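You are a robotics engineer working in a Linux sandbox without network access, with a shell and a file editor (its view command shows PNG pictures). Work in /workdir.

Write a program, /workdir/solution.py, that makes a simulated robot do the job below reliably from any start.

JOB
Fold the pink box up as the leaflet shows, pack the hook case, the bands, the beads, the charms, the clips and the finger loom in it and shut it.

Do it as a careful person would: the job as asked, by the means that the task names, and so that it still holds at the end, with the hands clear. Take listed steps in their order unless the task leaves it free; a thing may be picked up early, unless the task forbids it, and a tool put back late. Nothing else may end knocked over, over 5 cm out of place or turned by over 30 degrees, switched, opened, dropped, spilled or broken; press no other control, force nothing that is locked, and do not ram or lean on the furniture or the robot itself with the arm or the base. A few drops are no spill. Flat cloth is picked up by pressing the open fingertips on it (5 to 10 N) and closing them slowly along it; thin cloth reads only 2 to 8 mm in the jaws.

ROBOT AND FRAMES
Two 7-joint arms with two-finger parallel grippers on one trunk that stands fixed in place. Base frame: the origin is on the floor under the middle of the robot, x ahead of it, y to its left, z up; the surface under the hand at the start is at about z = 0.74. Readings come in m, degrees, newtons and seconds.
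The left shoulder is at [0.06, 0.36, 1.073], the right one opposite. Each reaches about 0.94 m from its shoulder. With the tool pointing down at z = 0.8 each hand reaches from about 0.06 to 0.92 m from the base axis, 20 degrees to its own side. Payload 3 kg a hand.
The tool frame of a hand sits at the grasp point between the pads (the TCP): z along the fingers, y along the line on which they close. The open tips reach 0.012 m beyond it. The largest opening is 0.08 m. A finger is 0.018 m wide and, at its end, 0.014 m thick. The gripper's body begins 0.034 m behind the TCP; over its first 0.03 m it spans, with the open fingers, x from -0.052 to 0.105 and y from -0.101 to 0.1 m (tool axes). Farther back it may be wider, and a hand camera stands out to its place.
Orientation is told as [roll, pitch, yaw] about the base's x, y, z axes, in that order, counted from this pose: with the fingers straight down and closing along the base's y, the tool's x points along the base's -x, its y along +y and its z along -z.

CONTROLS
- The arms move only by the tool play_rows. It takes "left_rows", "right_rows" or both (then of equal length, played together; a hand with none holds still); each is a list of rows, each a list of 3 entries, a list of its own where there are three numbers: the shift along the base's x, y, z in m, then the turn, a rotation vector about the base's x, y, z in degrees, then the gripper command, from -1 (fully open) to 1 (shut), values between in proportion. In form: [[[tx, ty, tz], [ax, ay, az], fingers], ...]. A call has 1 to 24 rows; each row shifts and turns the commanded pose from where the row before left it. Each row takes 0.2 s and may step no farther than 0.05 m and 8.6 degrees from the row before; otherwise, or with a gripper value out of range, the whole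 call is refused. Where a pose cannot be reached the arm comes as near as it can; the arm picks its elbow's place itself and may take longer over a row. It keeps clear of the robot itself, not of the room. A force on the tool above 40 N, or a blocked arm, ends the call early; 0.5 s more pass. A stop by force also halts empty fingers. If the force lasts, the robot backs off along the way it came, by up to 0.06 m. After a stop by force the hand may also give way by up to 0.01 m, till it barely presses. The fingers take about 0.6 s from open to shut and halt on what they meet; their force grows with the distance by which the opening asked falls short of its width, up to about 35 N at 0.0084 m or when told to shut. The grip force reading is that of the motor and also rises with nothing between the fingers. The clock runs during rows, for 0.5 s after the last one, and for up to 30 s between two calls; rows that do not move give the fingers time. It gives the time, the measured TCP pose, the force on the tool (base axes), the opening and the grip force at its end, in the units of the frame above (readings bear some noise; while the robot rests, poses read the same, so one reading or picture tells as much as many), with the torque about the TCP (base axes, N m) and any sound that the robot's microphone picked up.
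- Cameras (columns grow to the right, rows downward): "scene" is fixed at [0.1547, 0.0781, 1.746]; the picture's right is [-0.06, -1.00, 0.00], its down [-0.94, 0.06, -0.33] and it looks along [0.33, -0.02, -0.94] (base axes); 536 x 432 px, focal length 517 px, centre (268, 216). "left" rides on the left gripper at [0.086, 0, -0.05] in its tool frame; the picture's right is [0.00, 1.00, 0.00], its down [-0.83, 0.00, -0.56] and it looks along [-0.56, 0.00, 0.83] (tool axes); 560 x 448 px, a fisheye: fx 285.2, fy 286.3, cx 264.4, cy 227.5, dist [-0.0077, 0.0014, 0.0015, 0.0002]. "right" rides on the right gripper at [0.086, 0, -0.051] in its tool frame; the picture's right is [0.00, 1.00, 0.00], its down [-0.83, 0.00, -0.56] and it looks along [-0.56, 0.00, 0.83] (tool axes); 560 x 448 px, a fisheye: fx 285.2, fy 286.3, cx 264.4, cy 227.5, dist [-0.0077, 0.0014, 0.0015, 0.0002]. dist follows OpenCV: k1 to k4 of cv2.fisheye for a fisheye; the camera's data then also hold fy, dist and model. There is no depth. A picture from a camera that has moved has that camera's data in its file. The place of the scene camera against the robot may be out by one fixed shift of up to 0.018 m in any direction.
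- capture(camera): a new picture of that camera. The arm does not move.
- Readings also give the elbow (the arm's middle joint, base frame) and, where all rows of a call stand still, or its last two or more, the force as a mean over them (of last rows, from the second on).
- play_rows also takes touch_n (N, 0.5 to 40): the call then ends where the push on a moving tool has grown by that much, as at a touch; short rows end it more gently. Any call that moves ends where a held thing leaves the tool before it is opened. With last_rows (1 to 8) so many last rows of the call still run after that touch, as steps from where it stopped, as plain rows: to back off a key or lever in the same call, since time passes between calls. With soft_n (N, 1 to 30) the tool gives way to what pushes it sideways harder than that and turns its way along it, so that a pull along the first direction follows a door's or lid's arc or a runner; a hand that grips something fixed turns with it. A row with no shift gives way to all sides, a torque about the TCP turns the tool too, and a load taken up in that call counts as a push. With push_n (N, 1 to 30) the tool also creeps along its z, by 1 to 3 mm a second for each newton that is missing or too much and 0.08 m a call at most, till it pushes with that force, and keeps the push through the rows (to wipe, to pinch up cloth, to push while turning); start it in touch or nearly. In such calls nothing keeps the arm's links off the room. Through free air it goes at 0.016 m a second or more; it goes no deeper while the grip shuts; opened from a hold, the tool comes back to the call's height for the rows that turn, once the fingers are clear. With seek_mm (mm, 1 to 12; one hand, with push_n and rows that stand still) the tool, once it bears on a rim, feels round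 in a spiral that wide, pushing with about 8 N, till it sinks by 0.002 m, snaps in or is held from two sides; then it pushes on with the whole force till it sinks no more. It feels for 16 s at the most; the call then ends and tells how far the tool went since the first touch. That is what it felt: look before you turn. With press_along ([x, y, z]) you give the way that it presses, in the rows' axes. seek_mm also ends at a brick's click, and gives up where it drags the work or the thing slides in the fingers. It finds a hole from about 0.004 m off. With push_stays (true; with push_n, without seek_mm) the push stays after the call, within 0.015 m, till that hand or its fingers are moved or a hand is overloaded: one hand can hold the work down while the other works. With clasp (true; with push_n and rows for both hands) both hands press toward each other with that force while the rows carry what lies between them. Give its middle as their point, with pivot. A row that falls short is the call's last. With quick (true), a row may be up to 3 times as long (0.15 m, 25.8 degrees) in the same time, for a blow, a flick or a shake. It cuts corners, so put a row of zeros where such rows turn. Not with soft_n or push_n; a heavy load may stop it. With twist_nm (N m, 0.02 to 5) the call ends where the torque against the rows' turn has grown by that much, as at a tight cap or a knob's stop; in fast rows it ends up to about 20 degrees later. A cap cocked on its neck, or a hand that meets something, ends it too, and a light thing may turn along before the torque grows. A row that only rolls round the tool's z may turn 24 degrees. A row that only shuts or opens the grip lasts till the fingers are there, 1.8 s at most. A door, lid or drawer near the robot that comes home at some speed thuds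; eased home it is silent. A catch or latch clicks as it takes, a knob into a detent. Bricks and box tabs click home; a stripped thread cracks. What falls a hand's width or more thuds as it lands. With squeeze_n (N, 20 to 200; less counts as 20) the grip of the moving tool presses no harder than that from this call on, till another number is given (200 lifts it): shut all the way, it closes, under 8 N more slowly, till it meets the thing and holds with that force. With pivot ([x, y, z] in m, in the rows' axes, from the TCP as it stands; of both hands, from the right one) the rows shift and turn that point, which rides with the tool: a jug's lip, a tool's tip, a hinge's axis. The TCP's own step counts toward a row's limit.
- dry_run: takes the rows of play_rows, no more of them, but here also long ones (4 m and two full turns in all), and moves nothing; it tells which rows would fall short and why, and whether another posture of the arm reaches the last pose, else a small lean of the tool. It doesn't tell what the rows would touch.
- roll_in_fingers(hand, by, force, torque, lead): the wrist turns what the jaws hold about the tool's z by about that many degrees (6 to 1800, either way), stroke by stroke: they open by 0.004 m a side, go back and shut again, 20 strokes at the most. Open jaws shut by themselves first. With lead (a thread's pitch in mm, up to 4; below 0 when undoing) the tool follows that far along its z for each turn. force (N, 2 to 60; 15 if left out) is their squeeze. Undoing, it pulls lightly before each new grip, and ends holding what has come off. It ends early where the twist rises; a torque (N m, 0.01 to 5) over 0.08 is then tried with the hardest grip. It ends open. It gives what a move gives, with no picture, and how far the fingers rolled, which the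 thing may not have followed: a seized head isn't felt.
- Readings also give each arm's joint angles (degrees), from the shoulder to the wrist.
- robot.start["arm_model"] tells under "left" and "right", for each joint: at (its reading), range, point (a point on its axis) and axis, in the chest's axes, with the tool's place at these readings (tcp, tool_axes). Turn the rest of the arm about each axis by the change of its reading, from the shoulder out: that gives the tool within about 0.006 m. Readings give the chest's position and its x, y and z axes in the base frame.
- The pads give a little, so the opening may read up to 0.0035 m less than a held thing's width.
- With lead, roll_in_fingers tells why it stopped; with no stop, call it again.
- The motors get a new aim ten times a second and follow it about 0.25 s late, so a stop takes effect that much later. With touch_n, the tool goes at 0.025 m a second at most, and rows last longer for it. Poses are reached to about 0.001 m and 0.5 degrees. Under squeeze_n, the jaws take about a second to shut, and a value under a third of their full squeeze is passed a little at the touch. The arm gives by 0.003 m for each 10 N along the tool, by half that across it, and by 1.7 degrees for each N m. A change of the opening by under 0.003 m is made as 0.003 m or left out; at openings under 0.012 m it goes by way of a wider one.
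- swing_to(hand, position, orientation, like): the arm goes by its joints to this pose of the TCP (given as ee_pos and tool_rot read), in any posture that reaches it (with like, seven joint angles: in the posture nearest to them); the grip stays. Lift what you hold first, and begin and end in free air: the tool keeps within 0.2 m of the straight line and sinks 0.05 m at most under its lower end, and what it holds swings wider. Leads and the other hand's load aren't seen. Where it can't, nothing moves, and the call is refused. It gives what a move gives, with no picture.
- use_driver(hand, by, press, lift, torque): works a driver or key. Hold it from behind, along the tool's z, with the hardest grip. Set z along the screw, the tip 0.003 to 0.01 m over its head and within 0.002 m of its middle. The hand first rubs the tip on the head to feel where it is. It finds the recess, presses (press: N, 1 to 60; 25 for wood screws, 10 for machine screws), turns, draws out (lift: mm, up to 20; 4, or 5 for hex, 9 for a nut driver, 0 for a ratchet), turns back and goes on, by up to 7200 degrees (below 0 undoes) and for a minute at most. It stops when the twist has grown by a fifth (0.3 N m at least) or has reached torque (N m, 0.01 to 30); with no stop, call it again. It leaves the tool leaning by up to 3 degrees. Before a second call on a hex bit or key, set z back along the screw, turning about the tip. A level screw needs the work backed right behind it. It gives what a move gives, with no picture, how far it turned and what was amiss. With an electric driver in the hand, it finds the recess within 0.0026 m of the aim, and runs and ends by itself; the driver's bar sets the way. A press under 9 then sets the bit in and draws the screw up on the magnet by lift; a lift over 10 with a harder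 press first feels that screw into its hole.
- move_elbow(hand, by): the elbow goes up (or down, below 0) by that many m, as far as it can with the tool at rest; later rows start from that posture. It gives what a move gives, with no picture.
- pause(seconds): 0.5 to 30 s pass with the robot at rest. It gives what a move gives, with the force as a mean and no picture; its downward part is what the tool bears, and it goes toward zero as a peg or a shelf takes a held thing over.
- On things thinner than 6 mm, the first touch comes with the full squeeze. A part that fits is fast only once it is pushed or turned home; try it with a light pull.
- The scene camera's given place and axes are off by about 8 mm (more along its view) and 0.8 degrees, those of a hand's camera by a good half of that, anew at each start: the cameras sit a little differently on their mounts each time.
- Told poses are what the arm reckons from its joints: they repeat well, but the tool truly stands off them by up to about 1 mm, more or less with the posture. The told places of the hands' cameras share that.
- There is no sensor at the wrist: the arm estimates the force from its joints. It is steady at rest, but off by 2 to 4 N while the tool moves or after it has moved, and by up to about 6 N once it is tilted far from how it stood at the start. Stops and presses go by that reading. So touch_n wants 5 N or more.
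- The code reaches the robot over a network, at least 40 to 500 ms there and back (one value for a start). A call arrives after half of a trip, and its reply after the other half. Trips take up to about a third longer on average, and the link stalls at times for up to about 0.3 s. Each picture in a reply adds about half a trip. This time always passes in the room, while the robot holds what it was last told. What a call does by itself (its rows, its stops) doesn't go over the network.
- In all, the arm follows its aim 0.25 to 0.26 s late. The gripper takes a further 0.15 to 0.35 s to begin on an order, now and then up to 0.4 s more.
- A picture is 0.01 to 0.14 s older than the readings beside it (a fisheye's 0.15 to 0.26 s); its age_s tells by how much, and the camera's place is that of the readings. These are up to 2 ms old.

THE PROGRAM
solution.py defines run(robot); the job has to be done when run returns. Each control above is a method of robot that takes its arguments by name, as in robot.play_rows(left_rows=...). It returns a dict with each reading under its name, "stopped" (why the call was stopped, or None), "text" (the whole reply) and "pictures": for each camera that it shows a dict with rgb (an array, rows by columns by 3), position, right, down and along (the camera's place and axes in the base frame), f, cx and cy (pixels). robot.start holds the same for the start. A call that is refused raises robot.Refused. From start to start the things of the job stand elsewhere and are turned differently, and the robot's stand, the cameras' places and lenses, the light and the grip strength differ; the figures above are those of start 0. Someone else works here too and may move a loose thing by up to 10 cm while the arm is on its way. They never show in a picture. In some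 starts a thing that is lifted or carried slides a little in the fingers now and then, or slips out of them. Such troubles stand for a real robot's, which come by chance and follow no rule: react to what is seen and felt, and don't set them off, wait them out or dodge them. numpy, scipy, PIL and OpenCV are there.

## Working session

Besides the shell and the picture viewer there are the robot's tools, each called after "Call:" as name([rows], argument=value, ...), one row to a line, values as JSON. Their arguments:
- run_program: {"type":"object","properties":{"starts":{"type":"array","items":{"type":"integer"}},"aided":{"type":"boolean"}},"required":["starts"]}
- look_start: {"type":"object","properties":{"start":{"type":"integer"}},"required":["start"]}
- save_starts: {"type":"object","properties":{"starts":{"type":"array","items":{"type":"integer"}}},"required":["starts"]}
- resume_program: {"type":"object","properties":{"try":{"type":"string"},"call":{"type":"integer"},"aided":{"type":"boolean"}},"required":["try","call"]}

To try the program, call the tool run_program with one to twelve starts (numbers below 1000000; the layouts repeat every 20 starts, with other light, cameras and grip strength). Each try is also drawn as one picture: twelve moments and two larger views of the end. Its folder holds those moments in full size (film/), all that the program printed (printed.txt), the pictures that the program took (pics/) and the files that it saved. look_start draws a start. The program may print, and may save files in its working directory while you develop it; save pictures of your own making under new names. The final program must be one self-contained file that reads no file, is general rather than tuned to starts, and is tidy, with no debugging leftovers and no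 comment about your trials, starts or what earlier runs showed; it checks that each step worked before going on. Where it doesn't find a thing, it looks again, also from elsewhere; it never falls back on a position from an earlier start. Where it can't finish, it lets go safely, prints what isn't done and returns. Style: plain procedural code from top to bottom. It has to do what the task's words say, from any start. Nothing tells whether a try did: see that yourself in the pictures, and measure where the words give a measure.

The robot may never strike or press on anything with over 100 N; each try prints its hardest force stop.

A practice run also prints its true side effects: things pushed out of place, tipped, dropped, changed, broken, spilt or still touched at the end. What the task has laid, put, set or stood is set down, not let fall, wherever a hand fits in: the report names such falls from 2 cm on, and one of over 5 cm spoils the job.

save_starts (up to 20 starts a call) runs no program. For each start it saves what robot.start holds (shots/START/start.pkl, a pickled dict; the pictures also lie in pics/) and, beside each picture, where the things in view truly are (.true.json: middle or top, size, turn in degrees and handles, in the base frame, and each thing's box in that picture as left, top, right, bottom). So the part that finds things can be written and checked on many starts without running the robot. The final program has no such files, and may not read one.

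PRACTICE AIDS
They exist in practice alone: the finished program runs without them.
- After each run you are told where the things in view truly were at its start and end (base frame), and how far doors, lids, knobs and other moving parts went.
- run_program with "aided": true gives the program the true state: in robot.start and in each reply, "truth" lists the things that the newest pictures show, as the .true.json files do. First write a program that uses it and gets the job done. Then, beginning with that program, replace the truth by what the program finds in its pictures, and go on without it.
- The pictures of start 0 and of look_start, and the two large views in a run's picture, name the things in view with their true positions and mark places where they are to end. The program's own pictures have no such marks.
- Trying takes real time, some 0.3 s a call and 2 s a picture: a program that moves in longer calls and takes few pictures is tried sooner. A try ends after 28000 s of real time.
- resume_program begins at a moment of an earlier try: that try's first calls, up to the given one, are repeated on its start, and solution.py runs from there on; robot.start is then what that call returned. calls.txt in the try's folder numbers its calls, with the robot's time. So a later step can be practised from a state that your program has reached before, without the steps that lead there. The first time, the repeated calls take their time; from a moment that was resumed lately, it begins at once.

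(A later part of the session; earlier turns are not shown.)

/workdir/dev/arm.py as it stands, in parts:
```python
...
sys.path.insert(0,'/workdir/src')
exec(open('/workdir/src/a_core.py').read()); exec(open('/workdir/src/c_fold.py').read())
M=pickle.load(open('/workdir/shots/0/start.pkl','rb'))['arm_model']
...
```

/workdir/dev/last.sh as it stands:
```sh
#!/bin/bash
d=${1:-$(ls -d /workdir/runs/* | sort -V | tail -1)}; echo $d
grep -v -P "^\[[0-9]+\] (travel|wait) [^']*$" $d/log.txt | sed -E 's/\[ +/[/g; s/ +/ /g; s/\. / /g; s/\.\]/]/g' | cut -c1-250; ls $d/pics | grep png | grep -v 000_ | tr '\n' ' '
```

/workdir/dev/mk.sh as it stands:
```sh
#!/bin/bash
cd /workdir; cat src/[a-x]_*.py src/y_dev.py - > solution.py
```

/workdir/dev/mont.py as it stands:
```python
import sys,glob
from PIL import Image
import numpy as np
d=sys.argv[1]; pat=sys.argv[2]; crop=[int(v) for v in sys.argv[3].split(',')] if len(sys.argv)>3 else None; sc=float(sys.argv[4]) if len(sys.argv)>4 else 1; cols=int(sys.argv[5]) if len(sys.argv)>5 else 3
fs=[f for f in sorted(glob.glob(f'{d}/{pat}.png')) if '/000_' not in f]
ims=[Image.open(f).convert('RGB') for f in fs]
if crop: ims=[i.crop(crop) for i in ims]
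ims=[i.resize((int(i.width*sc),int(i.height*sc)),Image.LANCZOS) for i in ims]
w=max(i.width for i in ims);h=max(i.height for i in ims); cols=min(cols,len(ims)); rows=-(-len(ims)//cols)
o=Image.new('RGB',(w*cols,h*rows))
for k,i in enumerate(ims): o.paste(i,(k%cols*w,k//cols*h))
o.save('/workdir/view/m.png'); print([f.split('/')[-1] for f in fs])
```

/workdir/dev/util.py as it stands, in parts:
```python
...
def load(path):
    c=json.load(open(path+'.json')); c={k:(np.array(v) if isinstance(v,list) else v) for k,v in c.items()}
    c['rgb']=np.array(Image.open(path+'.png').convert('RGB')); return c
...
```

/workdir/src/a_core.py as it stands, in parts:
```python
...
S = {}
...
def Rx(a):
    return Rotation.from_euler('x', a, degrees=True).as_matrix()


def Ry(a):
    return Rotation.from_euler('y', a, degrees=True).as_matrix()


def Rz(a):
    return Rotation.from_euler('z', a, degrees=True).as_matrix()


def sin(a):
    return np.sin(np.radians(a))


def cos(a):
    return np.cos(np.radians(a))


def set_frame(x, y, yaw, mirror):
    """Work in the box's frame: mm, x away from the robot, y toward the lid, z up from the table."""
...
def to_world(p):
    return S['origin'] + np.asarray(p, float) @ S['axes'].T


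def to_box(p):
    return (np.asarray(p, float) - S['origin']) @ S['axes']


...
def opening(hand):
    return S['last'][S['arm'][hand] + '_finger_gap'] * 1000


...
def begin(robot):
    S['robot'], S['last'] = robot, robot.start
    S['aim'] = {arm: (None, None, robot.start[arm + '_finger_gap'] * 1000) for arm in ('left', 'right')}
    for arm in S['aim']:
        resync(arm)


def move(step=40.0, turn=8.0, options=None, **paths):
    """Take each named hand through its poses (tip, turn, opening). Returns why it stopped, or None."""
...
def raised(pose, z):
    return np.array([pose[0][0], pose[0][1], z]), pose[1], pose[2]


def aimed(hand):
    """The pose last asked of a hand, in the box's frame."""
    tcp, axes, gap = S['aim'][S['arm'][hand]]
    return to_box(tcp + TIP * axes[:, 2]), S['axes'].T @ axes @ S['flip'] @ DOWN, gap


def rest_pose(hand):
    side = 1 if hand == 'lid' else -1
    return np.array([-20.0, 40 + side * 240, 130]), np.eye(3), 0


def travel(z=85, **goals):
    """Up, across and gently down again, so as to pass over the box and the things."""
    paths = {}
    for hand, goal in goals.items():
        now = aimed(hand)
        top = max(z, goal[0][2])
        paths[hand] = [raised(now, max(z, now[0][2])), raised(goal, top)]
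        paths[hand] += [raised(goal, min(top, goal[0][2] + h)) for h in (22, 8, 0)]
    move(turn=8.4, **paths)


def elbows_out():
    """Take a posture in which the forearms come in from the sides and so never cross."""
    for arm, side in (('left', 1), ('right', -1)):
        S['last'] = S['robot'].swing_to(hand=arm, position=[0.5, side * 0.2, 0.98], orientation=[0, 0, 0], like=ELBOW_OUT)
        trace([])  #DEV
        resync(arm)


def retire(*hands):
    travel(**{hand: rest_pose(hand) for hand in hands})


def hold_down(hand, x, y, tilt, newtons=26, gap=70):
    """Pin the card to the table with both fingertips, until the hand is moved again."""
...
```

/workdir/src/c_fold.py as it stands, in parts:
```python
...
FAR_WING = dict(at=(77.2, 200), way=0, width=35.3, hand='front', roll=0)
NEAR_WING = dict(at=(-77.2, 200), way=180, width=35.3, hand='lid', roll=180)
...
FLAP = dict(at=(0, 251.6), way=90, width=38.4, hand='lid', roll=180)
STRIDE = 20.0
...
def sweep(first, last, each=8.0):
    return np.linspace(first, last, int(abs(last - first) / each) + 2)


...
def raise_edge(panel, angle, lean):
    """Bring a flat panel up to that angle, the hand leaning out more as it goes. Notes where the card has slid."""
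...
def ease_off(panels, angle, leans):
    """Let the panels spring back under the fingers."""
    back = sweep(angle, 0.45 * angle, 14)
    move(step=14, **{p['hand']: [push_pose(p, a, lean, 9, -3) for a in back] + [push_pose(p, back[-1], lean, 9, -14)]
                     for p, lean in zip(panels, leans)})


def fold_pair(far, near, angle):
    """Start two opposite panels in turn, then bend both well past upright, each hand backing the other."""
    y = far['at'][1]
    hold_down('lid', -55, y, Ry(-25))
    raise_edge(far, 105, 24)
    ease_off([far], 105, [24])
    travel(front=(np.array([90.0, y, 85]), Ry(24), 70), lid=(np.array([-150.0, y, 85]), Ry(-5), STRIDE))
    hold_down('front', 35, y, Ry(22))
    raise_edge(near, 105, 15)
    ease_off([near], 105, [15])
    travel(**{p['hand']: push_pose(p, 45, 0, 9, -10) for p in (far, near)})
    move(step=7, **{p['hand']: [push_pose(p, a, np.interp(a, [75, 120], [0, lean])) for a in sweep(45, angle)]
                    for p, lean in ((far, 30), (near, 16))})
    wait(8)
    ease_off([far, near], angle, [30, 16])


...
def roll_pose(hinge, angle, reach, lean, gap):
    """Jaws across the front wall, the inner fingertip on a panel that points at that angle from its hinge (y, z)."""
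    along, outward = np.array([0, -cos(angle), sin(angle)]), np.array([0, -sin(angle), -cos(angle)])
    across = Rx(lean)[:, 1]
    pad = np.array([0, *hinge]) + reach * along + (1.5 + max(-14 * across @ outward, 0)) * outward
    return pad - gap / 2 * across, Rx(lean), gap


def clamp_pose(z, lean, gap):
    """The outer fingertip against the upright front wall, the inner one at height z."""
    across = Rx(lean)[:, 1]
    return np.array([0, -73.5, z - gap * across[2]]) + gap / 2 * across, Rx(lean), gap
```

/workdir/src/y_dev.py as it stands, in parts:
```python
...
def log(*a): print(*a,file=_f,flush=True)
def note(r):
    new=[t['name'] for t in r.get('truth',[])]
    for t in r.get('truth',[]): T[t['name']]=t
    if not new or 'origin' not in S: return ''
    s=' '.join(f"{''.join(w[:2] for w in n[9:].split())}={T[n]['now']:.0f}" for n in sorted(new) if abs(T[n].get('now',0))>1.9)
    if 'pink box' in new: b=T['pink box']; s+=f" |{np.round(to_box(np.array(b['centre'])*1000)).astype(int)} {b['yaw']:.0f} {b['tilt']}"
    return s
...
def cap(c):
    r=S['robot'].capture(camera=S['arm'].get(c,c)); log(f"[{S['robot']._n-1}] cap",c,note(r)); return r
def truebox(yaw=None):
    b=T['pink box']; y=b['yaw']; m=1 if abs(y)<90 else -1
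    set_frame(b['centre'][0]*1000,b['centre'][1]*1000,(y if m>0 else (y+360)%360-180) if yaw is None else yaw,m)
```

Call:
resume_program(try="runs/035_start0", call=99, aided=true)

```text
start 0: the program ran to its end; ended at 248 s after 13 calls; force stops 0; side effects: kit box lid is still touched; picture: runs/036_start0/film.png
truly, at the start (base frame, m): pink box middle [0.547, -0.035, 0.741], turned -3.0 degrees; hook case middle [0.468, -0.328, 0.748], turned 177.0 degrees; pink box inside top [0.547, -0.034, 0.743], turned -3.0 degrees; bands middle [0.43, 0.358, 0.75], turned -51.0 degrees; beads middle [0.73, 0.337, 0.75], turned 147.0 degrees; charms middle [0.5, 0.336, 0.75], turned 171.0 degrees; clips middle [0.497, -0.255, 0.748], turned -115.0 degrees; finger loom middle [0.58, -0.271, 0.751], turned -18.0 degrees; pink box wall top middle [0.54, -0.157, 0.741], turned to -0.0 degrees (shut 90.0, open 0.0); pink box inner wall middle [0.538, -0.184, 0.741], turned to 0.0 degrees (shut 90.0, open 0.0); pink box front wall middle [0.541, -0.13, 0.741], turned to -0.0 degrees (shut 90.0, open 0.0); pink box lid flap middle [0.563, 0.235, 0.741], turned to 0.0 degrees (shut 90.0, open 0.0); pink box left front ear middle [0.436, -0.126, 0.741], turned to -0.0 degrees (shut 90.0, open 0.0); pink box right front ear middle [0.646, -0.139, 0.741], turned to -0.0 degrees (shut 90.0, open 0.0); pink box lid middle [0.558, 0.15, 0.741], turned to 0.0 degrees (shut 90.0, open 0.0); pink box left side middle [0.442, -0.029, 0.741], turned to -0.0 degrees (shut 90.0, open 0.0)
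truly, at the end (base frame, m): pink box middle [0.554, -0.036, 0.742], turned -3.0 degrees; hook case middle [0.468, -0.328, 0.748], turned 177.0 degrees; pink box inside top [0.554, -0.034, 0.743], turned -3.0 degrees; bands middle [0.43, 0.358, 0.75], turned -51.0 degrees; beads middle [0.73, 0.337, 0.75], turned 147.0 degrees; clips middle [0.497, -0.255, 0.748], turned -115.0 degrees; finger loom middle [0.58, -0.271, 0.751], turned -18.0 degrees; pink box lid middle [0.563, 0.149, 0.741], turned to 0.1 degrees (shut 90.0, open 0.0); pink box wall top middle [0.55, -0.105, 0.789], turned to 89.3 degrees (shut 90.0, open 0.0); pink box back wall middle [0.558, 0.059, 0.741], turned to -0.1 degrees (shut 90.0, open 0.0); pink box inner wall middle [0.55, -0.101, 0.765], turned to 89.8 degrees (shut 90.0, open 0.0); pink box front wall middle [0.55, -0.108, 0.765], turned to 89.4 degrees (shut 90.0, open 0.0); pink box left front ear middle [0.498, -0.102, 0.765], turned to 89.6 degrees (shut 90.0, open 0.0); pink box right lid wing middle [0.658, 0.147, 0.742], turned to 0.2 degrees (shut 90.0, open 0.0); pink box left lid wing middle [0.468, 0.157, 0.742], turned to 0.2 degrees (shut 90.0, open 0.0); pink box right side middle [0.635, -0.04, 0.765], turned to 89.2 degrees (shut 90.0, open 0.0)
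truly, parts that move: pink box wall top turns from 90 (shut) to 0 (open) degrees: -0 at the start, -0 to 97.8 on the way, 89.3 at the end; pink box inner wall turns from 90 (shut) to 0 (open) degrees: 0 at the start, 0 to 106.7 on the way, 89.8 at the end; pink box front wall turns from 90 (shut) to 0 (open) degrees: -0 at the start, -0 to 91.4 on the way, 89.4 at the end; pink box lid flap turns from 90 (shut) to 0 (open) degrees: 0 at the start, 0 to 0.1 on the way, 0.1 at the end; pink box left front ear turns from 90 (shut) to 0 (open) degrees: -0 at the start, -0 to 104.8 on the way, 89.6 at the end; pink box right front ear turns from 90 (shut) to 0 (open) degrees: -0 at the start, -0 to 105.7 on the way, 89.6 at the end; pink box lid turns from 90 (shut) to 0 (open) degrees: 0 at the start, 0 to 0.7 on the way, 0.1 at the end; pink box left side turns from 90 (shut) to 0 (open) degrees: -0 at the start, -0 to -0 on the way, -0 at the end
```

```bash
cd /workdir; dev/last.sh | uniq; python dev/mont.py runs/036_start0/pics '*t' 0,0,560,448 0.8 3
```

```text
/workdir/runs/036_start0
dict_keys(['stopped', 'text', 'time', 'left_ee_pos', 'left_tool_rot', 'left_wrist_force', 'left_mean force', 'left_wrist_torque', 'left_finger_gap', 'left_gripper_force', 'left_joint angles', 'left_elbow', 'right_ee_pos', 'right_tool_rot', 'right_wri
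[2] f[0.6 -65.7 50.5] F[0 1 3] g60 frwa=90 inwa=100 lefrea=90 rifrea=90 wato=79 |[0 0 2] -3 0
['stopped', 'text', 'time', 'chest position', 'chest axes', 'truth', 'pictures']
[3] f[0.6 -65.6 50.1] F[0 0 7] g60 ['heard: click, click'] frwa=90 inwa=98 lefrea=90 rifrea=90 wato=81 |[0 0 2] -3 0
['stopped', 'text', 'time', 'chest position', 'chest axes', 'heard', 'truth', 'pictures']
[4] f[0.6 -65.5 50 ] F[-1 0 10] g60 frwa=90 inwa=98 lefrea=90 rifrea=90 wato=81 |[0 0 2] -3 0
['stopped', 'text', 'time', 'chest position', 'chest axes', 'truth', 'pictures']
[5] f[0.7 -65.1 49.6] F[-1 0 14] g60 frwa=90 inwa=98 lefrea=90 rifrea=90 wato=81 |[0 0 2] -3 0
['stopped', 'text', 'time', 'chest position', 'chest axes', 'truth', 'pictures']
[6] f[0.6 -65 49.1] F[-1 0 18] g60 frwa=90 inwa=93 lefrea=90 rifrea=90 wato=86 |[0 0 2] -3 0
['stopped', 'text', 'time', 'chest position', 'chest axes', 'truth', 'pictures']
[7] f[0.5 -64.6 49 ] F[-2 0 22] g60 frwa=90 inwa=92 lefrea=91 rifrea=91 wato=88 |[0 0 1] -3 0
['stopped', 'text', 'time', 'chest position', 'chest axes', 'truth', 'pictures']
[8] f[0.6 -64.5 48.8] F[-3 -2 26] g60 frwa=91 inwa=90 lefrea=91 rifrea=91 wato=89 |[0 0 1] -3 0
['stopped', 'text', 'time', 'chest position', 'chest axes', 'truth', 'pictures']
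[9] cap front frwa=91 inwa=90 lefrea=91 rifrea=91 wato=89 |[1 0 1] -3 0
[10] f[0.6 -65.4 70 ] F[0 -1 -2] g60 frwa=89 inwa=90 lefrea=90 rifrea=90 wato=89 |[1 0 2] -3 0
[11] cap front frwa=89 inwa=90 lefrea=90 rifrea=90 wato=89 |[1 0 2] -3 0
[12] f[1 -21.5 70.4] F[1 -1 -1] g60 frwa=89 inwa=90 lefrea=90 rifrea=90 wato=89 |[1 0 2] -3 0
[13] cap front frwa=89 inwa=90 lefrea=90 rifrea=90 wato=89 |[1 0 2] -3 0
144_right.png 146_right.png 148_right.png 
['144_right.png', '146_right.png', '148_right.png']
```

```bash
cd /workdir; cat > dev/pack.py <<'E'
import numpy as np, itertools, sys, time
from scipy.optimize import minimize
A=np.radians(np.arange(0,360,4)); N=np.stack([np.cos(A),np.sin(A)],1); H=len(A)//2
def rect(c,t,a,b):
    u=np.array([np.cos(t),np.sin(t)]); v=np.array([-u[1],u[0]]); return N@c+a*abs(N@u)+b*abs(N@v)
def disc(c,r): return N@c+r
def sep(P,Q): return np.max(-np.roll(Q,H)-P)
SH={'hook':(50,10),'loom':(26,13),'tin':18,'jar':21.5}
ears=[rect(np.array([s*56.,76.5]),-s*np.radians(17),27,1.5) for s in (1,-1)]
def cons(v,order):
    out=[]; placed=[]
    for k,n in enumerate(order):
        x,y,t,o=v[4*k:4*k+4]; t=t/30; c=np.array([x,y]); s=SH[n]
        u=np.array([np.cos(t),np.sin(t)]); w=np.array([-u[1],u[0]])
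        if isinstance(s,tuple): P=rect(c,t,*s); h=s[1]; g=c+u*np.tanh(o/10)*(s[0]*0.4)
        else: P=disc(c,s); h=s; g=c
        low=[rect(g+e*w*(h+8.5),t,9,8.5) for e in (1,-1)]
        hi=rect(g,t,10,h+2.5+25)
        sx=lambda S:(S[0],S[H],max(S[H//2],S[H//2+1]),max(S[H+H//2],S[H+H//2+1]))
        a,b,up,dn=sx(P); out+=[75-a,75-b,67-up,56-dn]
        a,b,up,dn=sx(hi); out+=[80-a,80-b,63.2-dn]+[sep(hi,e) for e in ears]
        for Q in placed: out+=[sep(P,Q)]+[sep(f,Q) for f in low]
        placed.append(P)
    return np.array(out)
if __name__=='__main__':
    rng=np.random.default_rng(int(sys.argv[1])); t0=time.time(); best=[]
    while time.time()-t0<240:
        order=list(rng.permutation(['hook','loom','tin','jar','jar','jar']))
        v=np.c_[rng.uniform(-55,55,6),rng.uniform(-40,45,6),rng.uniform(0,94,6),np.zeros(6)].ravel()
        r=minimize(lambda z:-z[-1],np.r_[v,-20],jac=lambda z:np.r_[np.zeros(24),-1],constraints={'type':'ineq','fun':lambda z:cons(z[:-1],order)-z[-1]},method='SLSQP',options=dict(maxiter=60,eps=1e-2))
        best.append((cons(r.x[:-1],order).min(),order,r.x[:-1]))
    best.sort(key=lambda b:-b[0]); print(len(best))
    for c,o,v in best[:4]: print(round(c,1),[(str(n),round(v[4*k]),round(v[4*k+1]),round(np.degrees(v[4*k+2]/30))%180,round(np.tanh(v[4*k+3]/10),1)) for k,n in enumerate(o)])
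E
(OMP_NUM_THREADS=1 python dev/pack.py 1 > /tmp/p1 & OMP_NUM_THREADS=1 python dev/pack.py 2 > /tmp/p2; wait); sed 's/np.float64//g' /tmp/p1 /tmp/p2
```

```text
176
1.9 [('jar', -10, -32, 110, (0.0)), ('tin', -32, 39, 161, (0.0)), ('loom', -46, 3, 129, (-1.0)), ('hook', 22, -12, 139, (-1.0)), ('jar', 12, 43, 54, (0.0)), ('jar', 51, 20, 13, (0.0))]
1.5 [('jar', -52, 16, 19, (0.0)), ('jar', 49, 30, 25, (0.0)), ('jar', -32, -24, 124, (0.0)), ('tin', 6, -9, 168, (0.0)), ('hook', -23, 47, 173, (-0.9)), ('loom', 40, -26, 34, (0.9))]
1.2 [('jar', -50, 29, 157, (0.0)), ('loom', 23, 36, 90, (0.0)), ('hook', -1, -2, 90, (-0.1)), ('jar', -42, -14, 145, (0.0)), ('jar', 35, -13, 153, (0.0)), ('tin', 56, 28, 17, (0.0))]
1.0 [('hook', -10, -13, 42, (0.0)), ('jar', 4, 44, 71, (0.0)), ('tin', -43, 46, 143, (0.0)), ('jar', -41, 3, 143, (0.0)), ('loom', 38, -25, 58, (-0.6)), ('jar', 47, 33, 28, (0.0))]
175
2.6 [('jar', -28, -30, 113, (0.0)), ('jar', -13, 15, 79, (0.0)), ('jar', 51, 17, 7, (0.0)), ('hook', 7, 51, 1, (-0.5)), ('tin', -54, 23, 1, (0.0)), ('loom', 23, -26, 44, (1.0))]
2.1 [('tin', 3, 9, 162, (0.0)), ('jar', -16, -29, 81, (0.0)), ('hook', -21, 53, 0, (-0.2)), ('loom', 44, 31, 16, (0.4)), ('jar', -51, 0, 5, (0.0)), ('jar', 37, -17, 139, (0.0))]
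1.2 [('tin', 16, -36, 80, (0.0)), ('jar', -52, -7, 167, (0.0)), ('loom', -37, 37, 136, (0.9)), ('jar', -7, -3, 163, (0.0)), ('hook', 42, 14, 94, (0.8)), ('jar', 7, 44, 24, (0.0))]
0.8 [('loom', -7, 52, 1, (0.1)), ('hook', 23, 29, 6, (-1.0)), ('jar', -50, 25, 169, (0.0)), ('tin', 4, -20, 115, (0.0)), ('jar', 44, -15, 146, (0.0)), ('jar', -37, -19, 134, (0.0))]
```

```bash
cd /workdir; python - <<'E'
import sys,time; sys.path.insert(0,'dev')
import pack; from pack import *
src=open('dev/pack.py').read()
src=src[:src.index("if __name__")].replace("placed=[]","placed=[disc(np.array([x,-33.]),21.5) for x in (-49,0,49)]").replace("75-a,75-b,67-up","77-a,77-b,70-up")
exec(src)
rng=np.random.default_rng(0); t0=time.time(); best=[]
while time.time()-t0<60:
    order=list(rng.permutation(['hook','loom','tin']))
    v=np.c_[rng.uniform(-55,55,3),rng.uniform(0,55,3),rng.uniform(0,94,3),np.zeros(3)].ravel()
    r=minimize(lambda z:-z[-1],np.r_[v,-20],jac=lambda z:np.r_[np.zeros(12),-1],constraints={'type':'ineq','fun':lambda z:cons(z[:-1],order)-z[-1]},method='SLSQP',options=dict(maxiter=60,eps=1e-2))
    best.append((cons(r.x[:-1],order).min(),order,r.x[:-1]))
best.sort(key=lambda b:-b[0]); print(len(best))
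for c,o,v in best[:8]: print(round(c,1),[(str(n),round(v[4*k]),round(v[4*k+1]),round(np.degrees(v[4*k+2]/30))%180,float(round(np.tanh(v[4*k+3]/10),1))) for k,n in enumerate(o)])
import json
for t in json.load(open('shots/0/pics/000_scene.true.json')):
    if not t['name'].startswith('pink'): print(t)
E
```

```text
107
6.6 [('loom', 42, 26, 42, -0.4), ('tin', -27, 8, 94, 0.0), ('hook', -20, 52, 1, -1.0)]
6.6 [('loom', 35, 20, 178, 1.0), ('tin', -39, 18, 35, 0.0), ('hook', 14, 51, 178, -1.0)]
5.5 [('tin', -37, 18, 32, 0.0), ('loom', 37, 18, 174, 1.0), ('hook', 19, 48, 174, 1.0)]
5.4 [('tin', -23, 6, 87, 0.0), ('hook', -21, 53, 1, 1.0), ('loom', 38, 22, 62, -0.8)]
4.3 [('loom', 41, 26, 122, 1.0), ('tin', 7, 11, 42, 0.0), ('hook', -26, 28, 36, -0.8)]
4.3 [('hook', -23, 15, 159, 0.0), ('loom', -1, 52, 0, -1.0), ('tin', 50, 28, 21, 0.0)]
4.2 [('hook', -13, 13, 154, 0.1), ('tin', -10, 47, 79, 0.0), ('loom', 37, 35, 119, 0.3)]
3.9 [('tin', 5, 48, 41, 0.0), ('hook', -25, 28, 150, 1.0), ('loom', 44, 19, 146, -0.1)]Traceback (most recent call last):
  File "<stdin>", line 16, in <module>
TypeError: string indices must be integers, not 'str'
```

```bash
cd /workdir; python - <<'E'
s=open('src/c_fold.py').read()
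s=s.replace('''def fold_pair(far, near, angle):
    """Start two opposite panels in turn, then bend both well past upright, each hand backing the other."""
    y = far['at'][1]
    hold_down('lid', -55, y, Ry(-25))
    raise_edge(far, 105, 24)
    ease_off([far], 105, [24])
    travel(front=(np.array([90.0, y, 85]), Ry(24), 70), lid=(np.array([-150.0, y, 85]), Ry(-5), STRIDE))
    hold_down('front', 35, y, Ry(22))
    raise_edge(near, 105, 15)
    ease_off([near], 105, [15])
''','''def start_pair(far, near, angle):
    """Bend two opposite panels up in turn, while the other hand pins the card between them."""
    y = far['at'][1]
    hold_down('lid', -55, y, Ry(-25))
    raise_edge(far, angle, 24)
    ease_off([far], angle, [24])
    travel(front=(np.array([90.0, y, 85]), Ry(24), 70), lid=(np.array([-150.0, y, 85]), Ry(-5), STRIDE))
    hold_down('front', 35, y, Ry(22))
    raise_edge(near, angle, 15)
    ease_off([near], angle, [15])


def squeeze_pair(far, near, angle):
    """Bend both panels well past upright, each hand backing the other."""
''')
s+='''

def roll_front():
    """Sweep the inner wall over the front ears and pinch it upright."""
    travel(front=roll_pose((-71.6, 1.5), 35, 90, 30, 48), z=110)
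    up = [roll_pose((-71.6, 1.5), a, np.interp(a, [35, 90], [90, 85]), 30, 48) for a in sweep(35, 90)]
    over = [roll_pose((np.interp(a, [90, 180], [-71.6, -64.7]), np.interp(a, [90, 180], [55, 48.7])), a, 32, 30, 48)
            for a in sweep(90, 178)]
    move(step=7, front=up + over)
    move(step=3, front=[clamp_pose(*c) for c in ((42, 22, 45), (34, 13, 41), (26, 5, 37), (19, 0, 33))])
    move(step=2, front=[clamp_pose(19, 0, gap) for gap in (27, 21, 15, 10)] + [(*clamp_pose(19, 0, 10)[:2], 0)] * 4)
    move(front=[(*clamp_pose(19, 0, 10)[:2], 30)] * 3)
'''
open('src/c_fold.py','w').write(s)
E
cat > src/e_pack.py <<'E'


# ---------------------------------------------------------------- packing

def carry(hand, thing, spot, yaw, offset=0.0):
    x, y, turn, width = thing
    grip = np.array([x, y, 6.0]) + Rz(turn) @ [offset, 0, 0]
    travel(**{hand: (grip, Rz(turn), min(width + 24, 80))})
    move(options=dict(squeeze_n=25), **{hand: [(grip, Rz(turn), 0)]})
    log(opening(hand))
    goal = np.array([*spot, 9.3]) + Rz(yaw) @ [offset, 0, 0]
    travel(z=75, **{hand: (goal, Rz(yaw), 0)})
    free = opening(hand) + 7
    move(**{hand: [(goal, Rz(yaw), free)]})
    move(step=15, **{hand: [raised((goal, Rz(yaw), free), 34)]})


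def nudge(hand, x, y0, y1):
    high = np.array([x, y0 + 42, 34.0]), np.eye(3), 0
    move(step=14, **{hand: [high, high, raised(high, 9)]})
    move(step=6, **{hand: [(np.array([x, y1 + 35.5, 9]), np.eye(3), 0), (np.array([x, y1 + 40, 9]), np.eye(3), 0)]})
E
dev/mk.sh <<'E'
def th(n,w):
    t=T0[n]; p=to_box(np.array(t['centre'])*1000); return p[0],p[1],(t['yaw']-S['yaw']+90)%180-90 if w<30 else 0,w
import json
T0={'bands':dict(centre=[.43,.358,.75],yaw=0),'beads':dict(centre=[.73,.337,.75],yaw=0),'charms':dict(centre=[.5,.336,.75],yaw=0),'clips':dict(centre=[.497,-.255,.748],yaw=0),'hook':dict(centre=[.468,-.328,.748],yaw=177),'loom':dict(centre=[.58,-.271,.751],yaw=-18)}
def run(robot):
    begin(robot); note(robot.start); set_frame(554,-36,-3.2,1)
    S['aim']['left']=S['aim']['left'][:2]+(70,)
    retire('front','lid')
    for n,x in (('charms',49),('bands',-49),('beads',0)):
        carry('lid',th(n,43),(x,-5),0)
        nudge('lid',x,-5,-33)
    retire('lid')
    carry('front',th('loom',26),(37,22),0,-10)
    carry('front',th('clips',36),(-39,18),35)
    carry('front',th('hook',20),(8,53),0,-12)
    travel(front=(np.array([20,0,120.]),np.eye(3),60)); cap('front')
    retire('front')
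    start_pair(FAR_WING,NEAR_WING,100)
    retire('lid')
    hold_down('front',0,170,Rx(8)@Rz(90),28)
    raise_edge(FLAP,100,25)
    ease_off([FLAP],100,[25])
    retire('front','lid')
    cap('scene')
E
```

```text
(no output)
```

Call:
resume_program(try="runs/036_start0", call=109, aided=true)

```text
start 0: the program crashed; ended at 414 s after 78 calls; force stops 3, the hardest at 40 N; side effects: kit box lid is still touched; kit box flap is still touched; picture: runs/037_start0/film.png
truly, at the start (base frame, m): pink box middle [0.547, -0.035, 0.741], turned -3.0 degrees; hook case middle [0.468, -0.328, 0.748], turned 177.0 degrees; pink box inside top [0.547, -0.034, 0.743], turned -3.0 degrees; bands middle [0.43, 0.358, 0.75], turned -51.0 degrees; beads middle [0.73, 0.337, 0.75], turned 147.0 degrees; charms middle [0.5, 0.336, 0.75], turned 171.0 degrees; clips middle [0.497, -0.255, 0.748], turned -115.0 degrees; finger loom middle [0.58, -0.271, 0.751], turned -18.0 degrees; pink box wall top middle [0.54, -0.157, 0.741], turned to -0.0 degrees (shut 90.0, open 0.0); pink box inner wall middle [0.538, -0.184, 0.741], turned to 0.0 degrees (shut 90.0, open 0.0); pink box front wall middle [0.541, -0.13, 0.741], turned to -0.0 degrees (shut 90.0, open 0.0); pink box lid flap middle [0.563, 0.235, 0.741], turned to 0.0 degrees (shut 90.0, open 0.0); pink box left front ear middle [0.436, -0.126, 0.741], turned to -0.0 degrees (shut 90.0, open 0.0); pink box right front ear middle [0.646, -0.139, 0.741], turned to -0.0 degrees (shut 90.0, open 0.0); pink box lid middle [0.558, 0.15, 0.741], turned to 0.0 degrees (shut 90.0, open 0.0); pink box left side middle [0.442, -0.029, 0.741], turned to -0.0 degrees (shut 90.0, open 0.0)
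truly, at the end (base frame, m): pink box middle [0.544, -0.064, 0.742], turned -8.0 degrees; hook case middle [0.562, 0.018, 0.773], turned 178.0 degrees; pink box inside top [0.545, -0.062, 0.743], turned -8.0 degrees; bands middle [0.497, -0.067, 0.753], turned -50.0 degrees; clips middle [0.513, -0.016, 0.751], turned -81.0 degrees; pink box left lid wing middle [0.475, 0.135, 0.742], turned to 0.4 degrees (shut 90.0, open 0.0); pink box right lid wing middle [0.663, 0.11, 0.742], turned to 0.0 degrees (shut 90.0, open 0.0); pink box lid middle [0.569, 0.12, 0.741], turned to 0.0 degrees (shut 90.0, open 0.0); pink box lid flap middle [0.58, 0.204, 0.741], turned to 0.0 degrees (shut 90.0, open 0.0); pink box left back ear middle [0.496, 0.025, 0.765], turned to 57.9 degrees (shut 90.0, open 0.0); pink box back wall middle [0.557, 0.03, 0.741], turned to -0.0 degrees (shut 90.0, open 0.0); pink box right back ear middle [0.613, 0.01, 0.764], turned to 58.1 degrees (shut 90.0, open 0.0); pink box left side middle [0.463, -0.053, 0.765], turned to 89.3 degrees (shut 90.0, open 0.0); pink box right side middle [0.624, -0.075, 0.765], turned to 91.5 degrees (shut 90.0, open 0.0); leaflet middle [0.872, 0.019, 0.873], turned -94.0 degrees; pink box inner wall middle [0.536, -0.128, 0.765], turned to 89.9 degrees (shut 90.0, open 0.0)
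truly, parts that move: pink box wall top turns from 90 (shut) to 0 (open) degrees: -0 at the start, -0 to 89.3 on the way, 89.2 at the end; pink box inner wall turns from 90 (shut) to 0 (open) degrees: 0 at the start, 0 to 100.1 on the way, 89.9 at the end; pink box front wall turns from 90 (shut) to 0 (open) degrees: -0 at the start, -0 to 90.6 on the way, 89.4 at the end; pink box lid flap turns from 90 (shut) to 0 (open) degrees: 0 at the start, 0 to 0.4 on the way, 0 at the end; pink box left front ear turns from 90 (shut) to 0 (open) degrees: -0 at the start, -0 to 90.6 on the way, 89.6 at the end; pink box right front ear turns from 90 (shut) to 0 (open) degrees: -0 at the start, -0 to -0 on the way, -0 at the end; pink box lid turns from 90 (shut) to 0 (open) degrees: 0 at the start, -0.1 to 0.7 on the way, 0 at the end; pink box left side turns from 90 (shut) to 0 (open) degrees: -0 at the start, -0 to 89.5 on the way, 89.3 at the end
Traceback (most recent call last):
  File "solution.py", line 403, in run
    start_pair(FAR_WING,NEAR_WING,100)
    ~~~~~~~~~~^^^^^^^^^^^^^^^^^^^^^^^^
  File "solution.py", line 274, in start_pair
    raise_edge(far, angle, 24)
    ~~~~~~~~~~^^^^^^^^^^^^^^^^
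  File "solution.py", line 260, in raise_edge
    raise Trouble('a panel would not come up from the table')
<run_path>.Trouble: a panel would not come up from the table
```

```bash
cd /workdir; dev/last.sh | grep -v -E "carry|nudge" | sed -E 's/(frwa|inwa|wato|lefrea|rifrea|lebaea|ribaea|lesi|risi)=[0-9]+ //g'; python dev/mont.py runs/037_start0/pics '*' 0,0,560,448 1 3
```

```text
/workdir/runs/037_start0
[2] travel l[-76.3 369.3 0.4] F[2 1 -1] g67 ['stopped in row 8 (left hand): the force on the tool passed its limit at 40 N (the readings are from after the stop); the commanded pose is now the measured one'] 
42.4
42.1
42.1
[18] travel l[1.8 -2.8 73 ] F[3 3 -2] g42 ['stopped in row 15 (right hand): the force on the tool passed its limit at 40 N (the readings are from after the stop) (hand on the other arm); the commanded pos'] lesi=90
25.1
34.6
19.2
[40] cap front |[-7 -27 1] -8 0
[43] hold_down l[-54.5 200.5 5.9] F[-1 5 16] g70 |[-7 -27 2] -8 0
[44] hold_down l[-54.2 200.2 5.3] F[-2 7 27] g69 |[-7 -27 2] -8 0
[45] travel f[126.8 199.7 67 ] F[0 1 -2] g20 ['right hand out of reach, approached as far as the arm can: row 13 (row 13: the arm is stretched; short by 0.01 m and 0.0 degrees)'] |[-7 -27 2] -8 0
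[46] catch_edge f[125 197.7 30.2] F[2 0 1] g20 ['right hand out of reach, approached as far as the arm can: row 16 (row 16: the arm is stretched; short by 0.004 m and 0.0 degrees)'] |[-7 -27 2] -8 0
[47] catch_edge f[116.4 199.9 2.4] F[1 0 2] g20 |[-7 -27 2] -8 0
[48] catch_edge f[109.6 199 2.5] F[2 0 2] g20 |[-7 -27 2] -8 0
[49] catch_edge f[102.9 199.2 2.5] F[7 1 1] g20 |[-7 -27 2] -8 0
[50] catch_edge f[99.9 199 2.9] F[6 -1 2] g20 |[-7 -27 2] -8 0
[51] catch_edge f[94.1 198.6 4.2] F[4 0 4] g20 |[-7 -27 2] -8 0
[52] raise_edge f[112.9 198.8 3.2] F[-1 -1 2] g20 |[-7 -27 2] -8 0
[53] travel f[126.1 197.8 22.7] F[1 -1 -1] g20 ['right hand out of reach, approached as far as the arm can: row 7 (row 7: the arm is stretched; short by 0.008 m and 0.0 degrees)'] |[-7 -27 2] -8 0
[54] catch_edge f[125.8 196.4 14.1] F[1 0 0] g20 ['right hand out of reach, approached as far as the arm can: row 5 (row 5: the arm is stretched; short by 0.004 m and 0.0 degrees)'] |[-7 -27 2] -8 0
[55] catch_edge f[116.2 200.1 2.3] F[0 2 2] g20 |[-7 -27 2] -8 0
[56] catch_edge f[110.1 200.4 2.5] F[4 1 2] g20 |[-7 -27 2] -8 0
[57] catch_edge f[106.1 200.4 2.3] F[4 0 2] g20 |[-7 -27 2] -8 0
[58] catch_edge f[101.7 200.4 2.7] F[7 0 2] g20 |[-7 -27 2] -8 0
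[59] catch_edge f[101.2 200.6 3.2] F[0 2 0] g20 ['stopped in row 1 (right hand): the force on the tool passed its limit at 40 N (the readings are from after the stop); the commanded pose is now the measured one'] |[-6 -27 
[60] raise_edge f[120.3 199.1 2.6] F[2 -1 -1] g20 |[-6 -27 2] -9 0
[61] travel f[127.8 199.9 65.6] F[1 0 0] g20 ['right hand out of reach, approached as far as the arm can: row 5 (row 5: the arm is stretched; short by 0.01 m and 0.0 degrees)'] |[-5 -27 2] -9 0
[62] catch_edge f[126.7 198.1 44.9] F[1 0 -1] g20 ['right hand out of reach, approached as far as the arm can: row 10 (row 10: the arm is stretched; short by 0.004 m and 0.0 degrees)'] |[-5 -27 2] -9 0
[63] catch_edge f[116.9 200.7 2.3] F[1 0 3] g20 |[-5 -27 1] -9 0
[64] catch_edge f[112 200.5 2.6] F[5 0 2] g20 |[-5 -28 1] -8 0
[65] catch_edge f[106.9 200.4 2.4] F[6 -2 3] g20 |[-6 -28 1] -8 0
[66] catch_edge f[102.9 200.8 2.6] F[7 1 4] g20 |[-6 -28 1] -8 0
[67] catch_edge f[98.3 201.3 3.2] F[5 1 0] g20 |[-6 -28 2] -7 0
[68] catch_edge f[93.7 201 7.8] F[0 0 -1] g20 |[-6 -28 2] -7 0
[69] raise_edge f[113.3 200.9 7.9] F[1 1 -2] g20 |[-6 -28 2] -7 0
[70] travel f[127.4 199.3 56.6] F[1 -1 0] g20 ['right hand out of reach, approached as far as the arm can: row 5 (row 5: the arm is stretched; short by 0.028 m and 0.0 degrees)'] |[-6 -28 2] -7 0
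[71] catch_edge f[126.4 198 42.1] F[2 -1 1] g20 ['right hand out of reach, approached as far as the arm can: row 7 (row 7: the arm is stretched; short by 0.004 m and 0.0 degrees)'] |[-6 -28 2] -7 0
[72] catch_edge f[116.9 199.5 2.7] F[4 -2 2] g20 |[-6 -28 1] -7 0
[73] catch_edge f[113.2 200.5 2.5] F[5 -2 4] g20 |[-6 -28 2] -7 0
[74] catch_edge f[107.6 200.5 2.2] F[5 0 4] g20 |[-6 -28 1] -7 0
[75] catch_edge f[102.7 200.4 2.3] F[5 1 3] g20 |[-6 -28 1] -7 0
[76] catch_edge f[96.9 200.5 2.9] F[5 1 0] g20 |[-7 -28 2] -7 0
[77] catch_edge f[92.4 200 8.7] F[1 0 0] g20 |[-8 -29 2] -8 0
[78] raise_edge f[111.5 200 8.2] F[0 0 -1] g20 |[-8 -29 2] -8 0
193_right.png 
['193_right.png']
```

View /workdir/view/m.png

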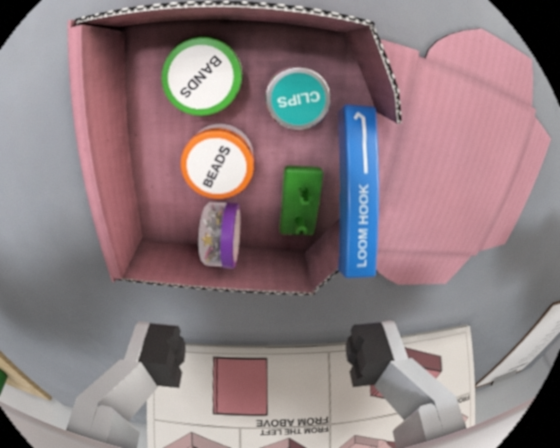

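```bash
cd /workdir; sed -n 1,26p runs/037_start0/log.txt | sed -E 's/(frwa|inwa|wato|lefrea|rifrea|lesi|risi)=[0-9]+ //g; s/\[ +/[/g; s/ +/ /g' | cut -c1-130; python - <<'E'
import json
d=json.load(open('/workdir/shots/0/pics/000_scene.true.json'))
for t in d[list(d)[0]] if isinstance(d[list(d)[0]],list) else d.values():
    if isinstance(t,dict) and not t['name'].startswith('pink'): print(t)
print(list(d))
E
```

```text
[1] travel f[-20. -200.1 129.8] F[2 -1 0] g0 l[-20.9 280.6 120.8] F[1 0 -2] g0 |[-1 0 2] -3 0
[2] travel l[-76.3 369.3 0.4] F[2 1 -1] g67 ['stopped in row 8 (left hand): the force on the tool passed its limit at 40 N (the re
[3] carry l[-74.7 368.2 6.3] F[1 0 -2] g42 |[-1 0 2] -3 0
42.4
[4] travel l[49.3 -5.4 8.9] F[1 0 1] g42 lebaea=73 ribaea=72 |[-1 0 1] -3 0
[5] carry l[49.4 -5.1 8.9] F[1 0 1] g49 lebaea=73 ribaea=72 |[-1 0 1] -3 0
[6] carry l[49.1 -5.2 34.3] F[2 -1 -2] g49 lebaea=73 ribaea=72 |[-1 0 1] -3 0
[7] nudge l[49.8 34.3 22.6] F[-4 7 25] g0 lebaea=73 ribaea=72 |[-1 0 1] -3 0
[8] nudge l[49.9 7.9 8.9] F[1 0 -1] g0 lebaea=72 ribaea=72 |[-3 -20 1] -6 0
[9] travel l[-145.6 386.4 5.6] F[0 2 1] g67 |[-3 -20 1] -6 0
[10] carry l[-145.7 385.9 5.9] F[0 1 0] g42 |[-3 -20 1] -6 0
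42.1
[11] travel l[-49.2 -5.2 9.6] F[2 2 0] g42 lebaea=72 ribaea=72 |[-3 -20 1] -6 0
[12] carry l[-48.9 -5.5 9.4] F[1 2 -1] g49 lebaea=72 ribaea=72 |[-3 -20 1] -6 0
[13] carry l[-49.1 -5.2 34.1] F[1 2 -2] g49 lebaea=72 ribaea=72 |[-3 -20 1] -6 0
[14] nudge l[-48.3 37.3 21.5] F[2 2 4] g0 lebaea=59 ribaea=72 |[-3 -19 1] -6 0
[15] nudge l[-48.9 7. 9.1] F[2 -1 -1] g0 lebaea=58 ribaea=72 |[-4 -22 1] -6 0
[16] travel l[155.7 382. 5.8] F[1 0 -1] g67 |[-4 -22 1] -6 0
[17] carry l[155.7 382.2 6. ] F[1 0 -1] g42 |[-4 -22 1] -6 0
42.1
[18] travel l[1.8 -2.8 73. ] F[3 3 -2] g42 ['stopped in row 15 (right hand): the force on the tool passed its limit at 40 N (the r
[19] carry l[0. -4.8 9.3] F[1 1 -1] g49 lebaea=58 ribaea=72 |[-4 -22 1] -6 0
[20] carry l[0.6 -4.1 33.7] F[1 1 -2] g49 lebaea=58 ribaea=72 |[-4 -22 1] -6 0
[21] nudge l[-0.1 38.9 7.8] F[3 0 -2] g0 lebaea=58 ribaea=72 |[-3 -33 1] -6 0
[22] nudge l[-0.2 7.4 8.7] F[0 1 -1] g0 lebaea=58 ribaea=72 |[-3 -33 1] -6 0
[23] travel l[-20. 280.1 129.4] F[1 1 -2] g0 |[-3 -33 1] -6 0
['time_s', 'things']
```

```bash
cd /workdir; python - <<'E'
s=open('src/a_core.py').read()
i=s.index('def rest_pose'); j=s.index('def elbows_out')
s=s[:i]+'''def rest_pose(hand):
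    return np.array([-20.0, 420 if hand == 'lid' else -270, 160]), np.eye(3), 0


def other(hand):
    return 'front' if hand == 'lid' else 'lid'


def grip(hand, gap, options=None):
    """Open or shut the jaws where they are, and wait for them."""
    return move(options=options, **{hand: [(*aimed(hand)[:2], gap)]})


def travel(z=85, **goals):
    """Up, across and gently down again, so as to pass over the box and the things."""
    paths = {}
    for hand, goal in goals.items():
        now = aimed(hand)
        top = max(z, goal[0][2])
        paths[hand] = [raised(now, max(z, now[0][2])), raised(goal, top)]
        paths[hand] += [raised(goal, min(top, goal[0][2] + h)) for h in (40, 20)]
    stop = move(turn=8.4, **paths)
    if not stop and any(goal[0][2] < z for goal in goals.values()):
        stop = move(step=7, **{hand: [goal] for hand, goal in goals.items()})
    return stop


'''+s[j:]
open('src/a_core.py','w').write(s)
s=open('src/c_fold.py').read()
i=s.index('def start_pair'); j=s.index('def squeeze_pair')
s=s[:i]+'''def share(far, near):
    """Give the far one of two panels to the hand whose shoulder is nearer to it."""
    hand = 'lid' if S['mirror'] * to_world([0, far['at'][1], 0])[1] > 0 else 'front'
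    return dict(far, hand=hand), dict(near, hand=other(hand))


def start_pair(far, near, angle):
    """Bend two opposite panels up in turn, while the other hand pins the card between them."""
    y = far['at'][1]
    hold_down(near['hand'], -55, y, Ry(-25))
    raise_edge(far, angle, 24)
    ease_off([far], angle, [24])
    travel(**{far['hand']: (np.array([90.0, y, 85]), Ry(24), 70), near['hand']: (np.array([-150.0, y, 85]), Ry(-5), STRIDE)})
    hold_down(far['hand'], 35, y, Ry(22))
    raise_edge(near, angle, 15)
    ease_off([near], angle, [15])


'''+s[j:]
open('src/c_fold.py','w').write(s)
s=open('src/e_pack.py').read()
s=s.replace("move(step=14, **{hand: [high, high, raised(high, 9)]})","grip(hand, 0)\n    move(step=14, **{hand: [high]})\n    move(step=7, **{hand: [raised(high, 9)]})")
open('src/e_pack.py','w').write(s)
E
dev/mk.sh <<'E'
def th(n,w):
    t=T0[n]; p=to_box(np.array(t['centre'])*1000); return p[0],p[1],(t['yaw']-S['yaw']+90)%180-90 if w<30 else 0,w
T0={'bands':dict(centre=[.43,.358,.75],yaw=0),'beads':dict(centre=[.73,.337,.75],yaw=0),'charms':dict(centre=[.5,.336,.75],yaw=0),'clips':dict(centre=[.497,-.255,.748],yaw=0),'hook':dict(centre=[.468,-.328,.748],yaw=177),'loom':dict(centre=[.58,-.271,.751],yaw=-18)}
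def run(robot):
    begin(robot); note(robot.start); set_frame(554,-36,-3.2,1)
    S['aim']['left']=S['aim']['left'][:2]+(70,)
    retire('front','lid')
    start_pair(*share(FAR_WING,NEAR_WING),100)
    retire('lid')
    hold_down('front',0,170,Rx(8)@Rz(90),28)
    raise_edge(FLAP,100,25)
    ease_off([FLAP],100,[25])
    retire('front','lid')
    cap('scene'); truebox()
    for n,x in (('charms',49),('bands',-49),('beads',0)):
        carry('lid',th(n,43),(x,-5),0)
        nudge('lid',x,-5,-33)
    retire('lid')
    carry('front',th('loom',26),(37,22),0,-10)
    carry('front',th('clips',36),(-39,18),35)
    carry('front',th('hook',20),(8,53),0,-12)
    travel(front=(np.array([20,0,120.]),np.eye(3),60)); cap('front')
    retire('front')
E
cat > dev/l.sh <<'E'
#!/bin/bash
/workdir/dev/last.sh $2 | sed -E "s/ ($1)=-?[0-9]+//g"
E
chmod +x dev/l.sh
```

```text
(no output)
```

Call:
resume_program(try="runs/036_start0", call=109, aided=true)

```text
start 0: the program ran to its end; ended at 459 s after 107 calls; force stops 2, the hardest at 42 N; side effects: none; picture: runs/038_start0/film.png
truly, at the start (base frame, m): pink box middle [0.547, -0.035, 0.741], turned -3.0 degrees; hook case middle [0.468, -0.328, 0.748], turned 177.0 degrees; pink box inside top [0.547, -0.034, 0.743], turned -3.0 degrees; bands middle [0.43, 0.358, 0.75], turned -51.0 degrees; beads middle [0.73, 0.337, 0.75], turned 147.0 degrees; charms middle [0.5, 0.336, 0.75], turned 171.0 degrees; clips middle [0.497, -0.255, 0.748], turned -115.0 degrees; finger loom middle [0.58, -0.271, 0.751], turned -18.0 degrees; pink box wall top middle [0.54, -0.157, 0.741], turned to -0.0 degrees (shut 90.0, open 0.0); pink box inner wall middle [0.538, -0.184, 0.741], turned to 0.0 degrees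 (shut 90.0, open 0.0); pink box front wall middle [0.541, -0.13, 0.741], turned to -0.0 degrees (shut 90.0, open 0.0); pink box lid flap middle [0.563, 0.235, 0.741], turned to 0.0 degrees (shut 90.0, open 0.0); pink box left front ear middle [0.436, -0.126, 0.741], turned to -0.0 degrees (shut 90.0, open 0.0); pink box right front ear middle [0.646, -0.139, 0.741], turned to -0.0 degrees (shut 90.0, open 0.0); pink box lid middle [0.558, 0.15, 0.741], turned to 0.0 degrees (shut 90.0, open 0.0); pink box left side middle [0.442, -0.029, 0.741], turned to -0.0 degrees (shut 90.0, open 0.0)
truly, at the end (base frame, m): pink box middle [0.551, -0.034, 0.741], turned -3.0 degrees; hook case middle [0.561, 0.017, 0.751], turned 177.0 degrees; pink box inside top [0.551, -0.033, 0.743], turned -3.0 degrees; bands middle [0.501, -0.066, 0.753], turned -48.0 degrees; beads middle [0.551, -0.067, 0.753], turned 150.0 degrees; charms middle [0.598, -0.071, 0.753], turned 168.0 degrees; clips middle [0.513, -0.017, 0.751], turned -80.0 degrees; finger loom middle [0.588, -0.014, 0.754], turned -2.0 degrees; pink box lid flap middle [0.565, 0.229, 0.756], turned to 50.4 degrees (shut 90.0, open 0.0); pink box wall top middle [0.547, -0.103, 0.789], turned to 89.3 degrees (shut 90.0, open 0.0); pink box front wall middle [0.547, -0.106, 0.765], turned to 89.4 degrees (shut 90.0, open 0.0); pink box inner wall middle [0.547, -0.099, 0.765], turned to 89.8 degrees (shut 90.0, open 0.0); pink box lid middle [0.561, 0.151, 0.742], turned to 0.0 degrees (shut 90.0, open 0.0); pink box left lid wing middle [0.466, 0.159, 0.742], turned to 0.2 degrees (shut 90.0, open 0.0); pink box right lid wing middle [0.651, 0.149, 0.753], turned to 40.8 degrees (shut 90.0, open 0.0); pink box left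 side middle [0.469, -0.03, 0.765], turned to 89.1 degrees (shut 90.0, open 0.0)
truly, parts that move: pink box wall top turns from 90 (shut) to 0 (open) degrees: -0 at the start, -0 to 89.3 on the way, 89.3 at the end; pink box inner wall turns from 90 (shut) to 0 (open) degrees: 0 at the start, 0 to 89.8 on the way, 89.8 at the end; pink box front wall turns from 90 (shut) to 0 (open) degrees: -0 at the start, -0 to 89.4 on the way, 89.4 at the end; pink box lid flap turns from 90 (shut) to 0 (open) degrees: 0 at the start, 0 to 100.5 on the way, 50.4 at the end; pink box left front ear turns from 90 (shut) to 0 (open) degrees: -0 at the start, -0 to 89.6 on the way, 89.6 at the end; pink box right front ear turns from 90 (shut) to 0 (open) degrees: -0 at the start, -0 to -0 on the way, -0 at the end; pink box lid turns from 90 (shut) to 0 (open) degrees: 0 at the start, 0 to 0.1 on the way, 0 at the end; pink box left side turns from 90 (shut) to 0 (open) degrees: -0 at the start, -0 to 89.2 on the way, 89.1 at the end
```

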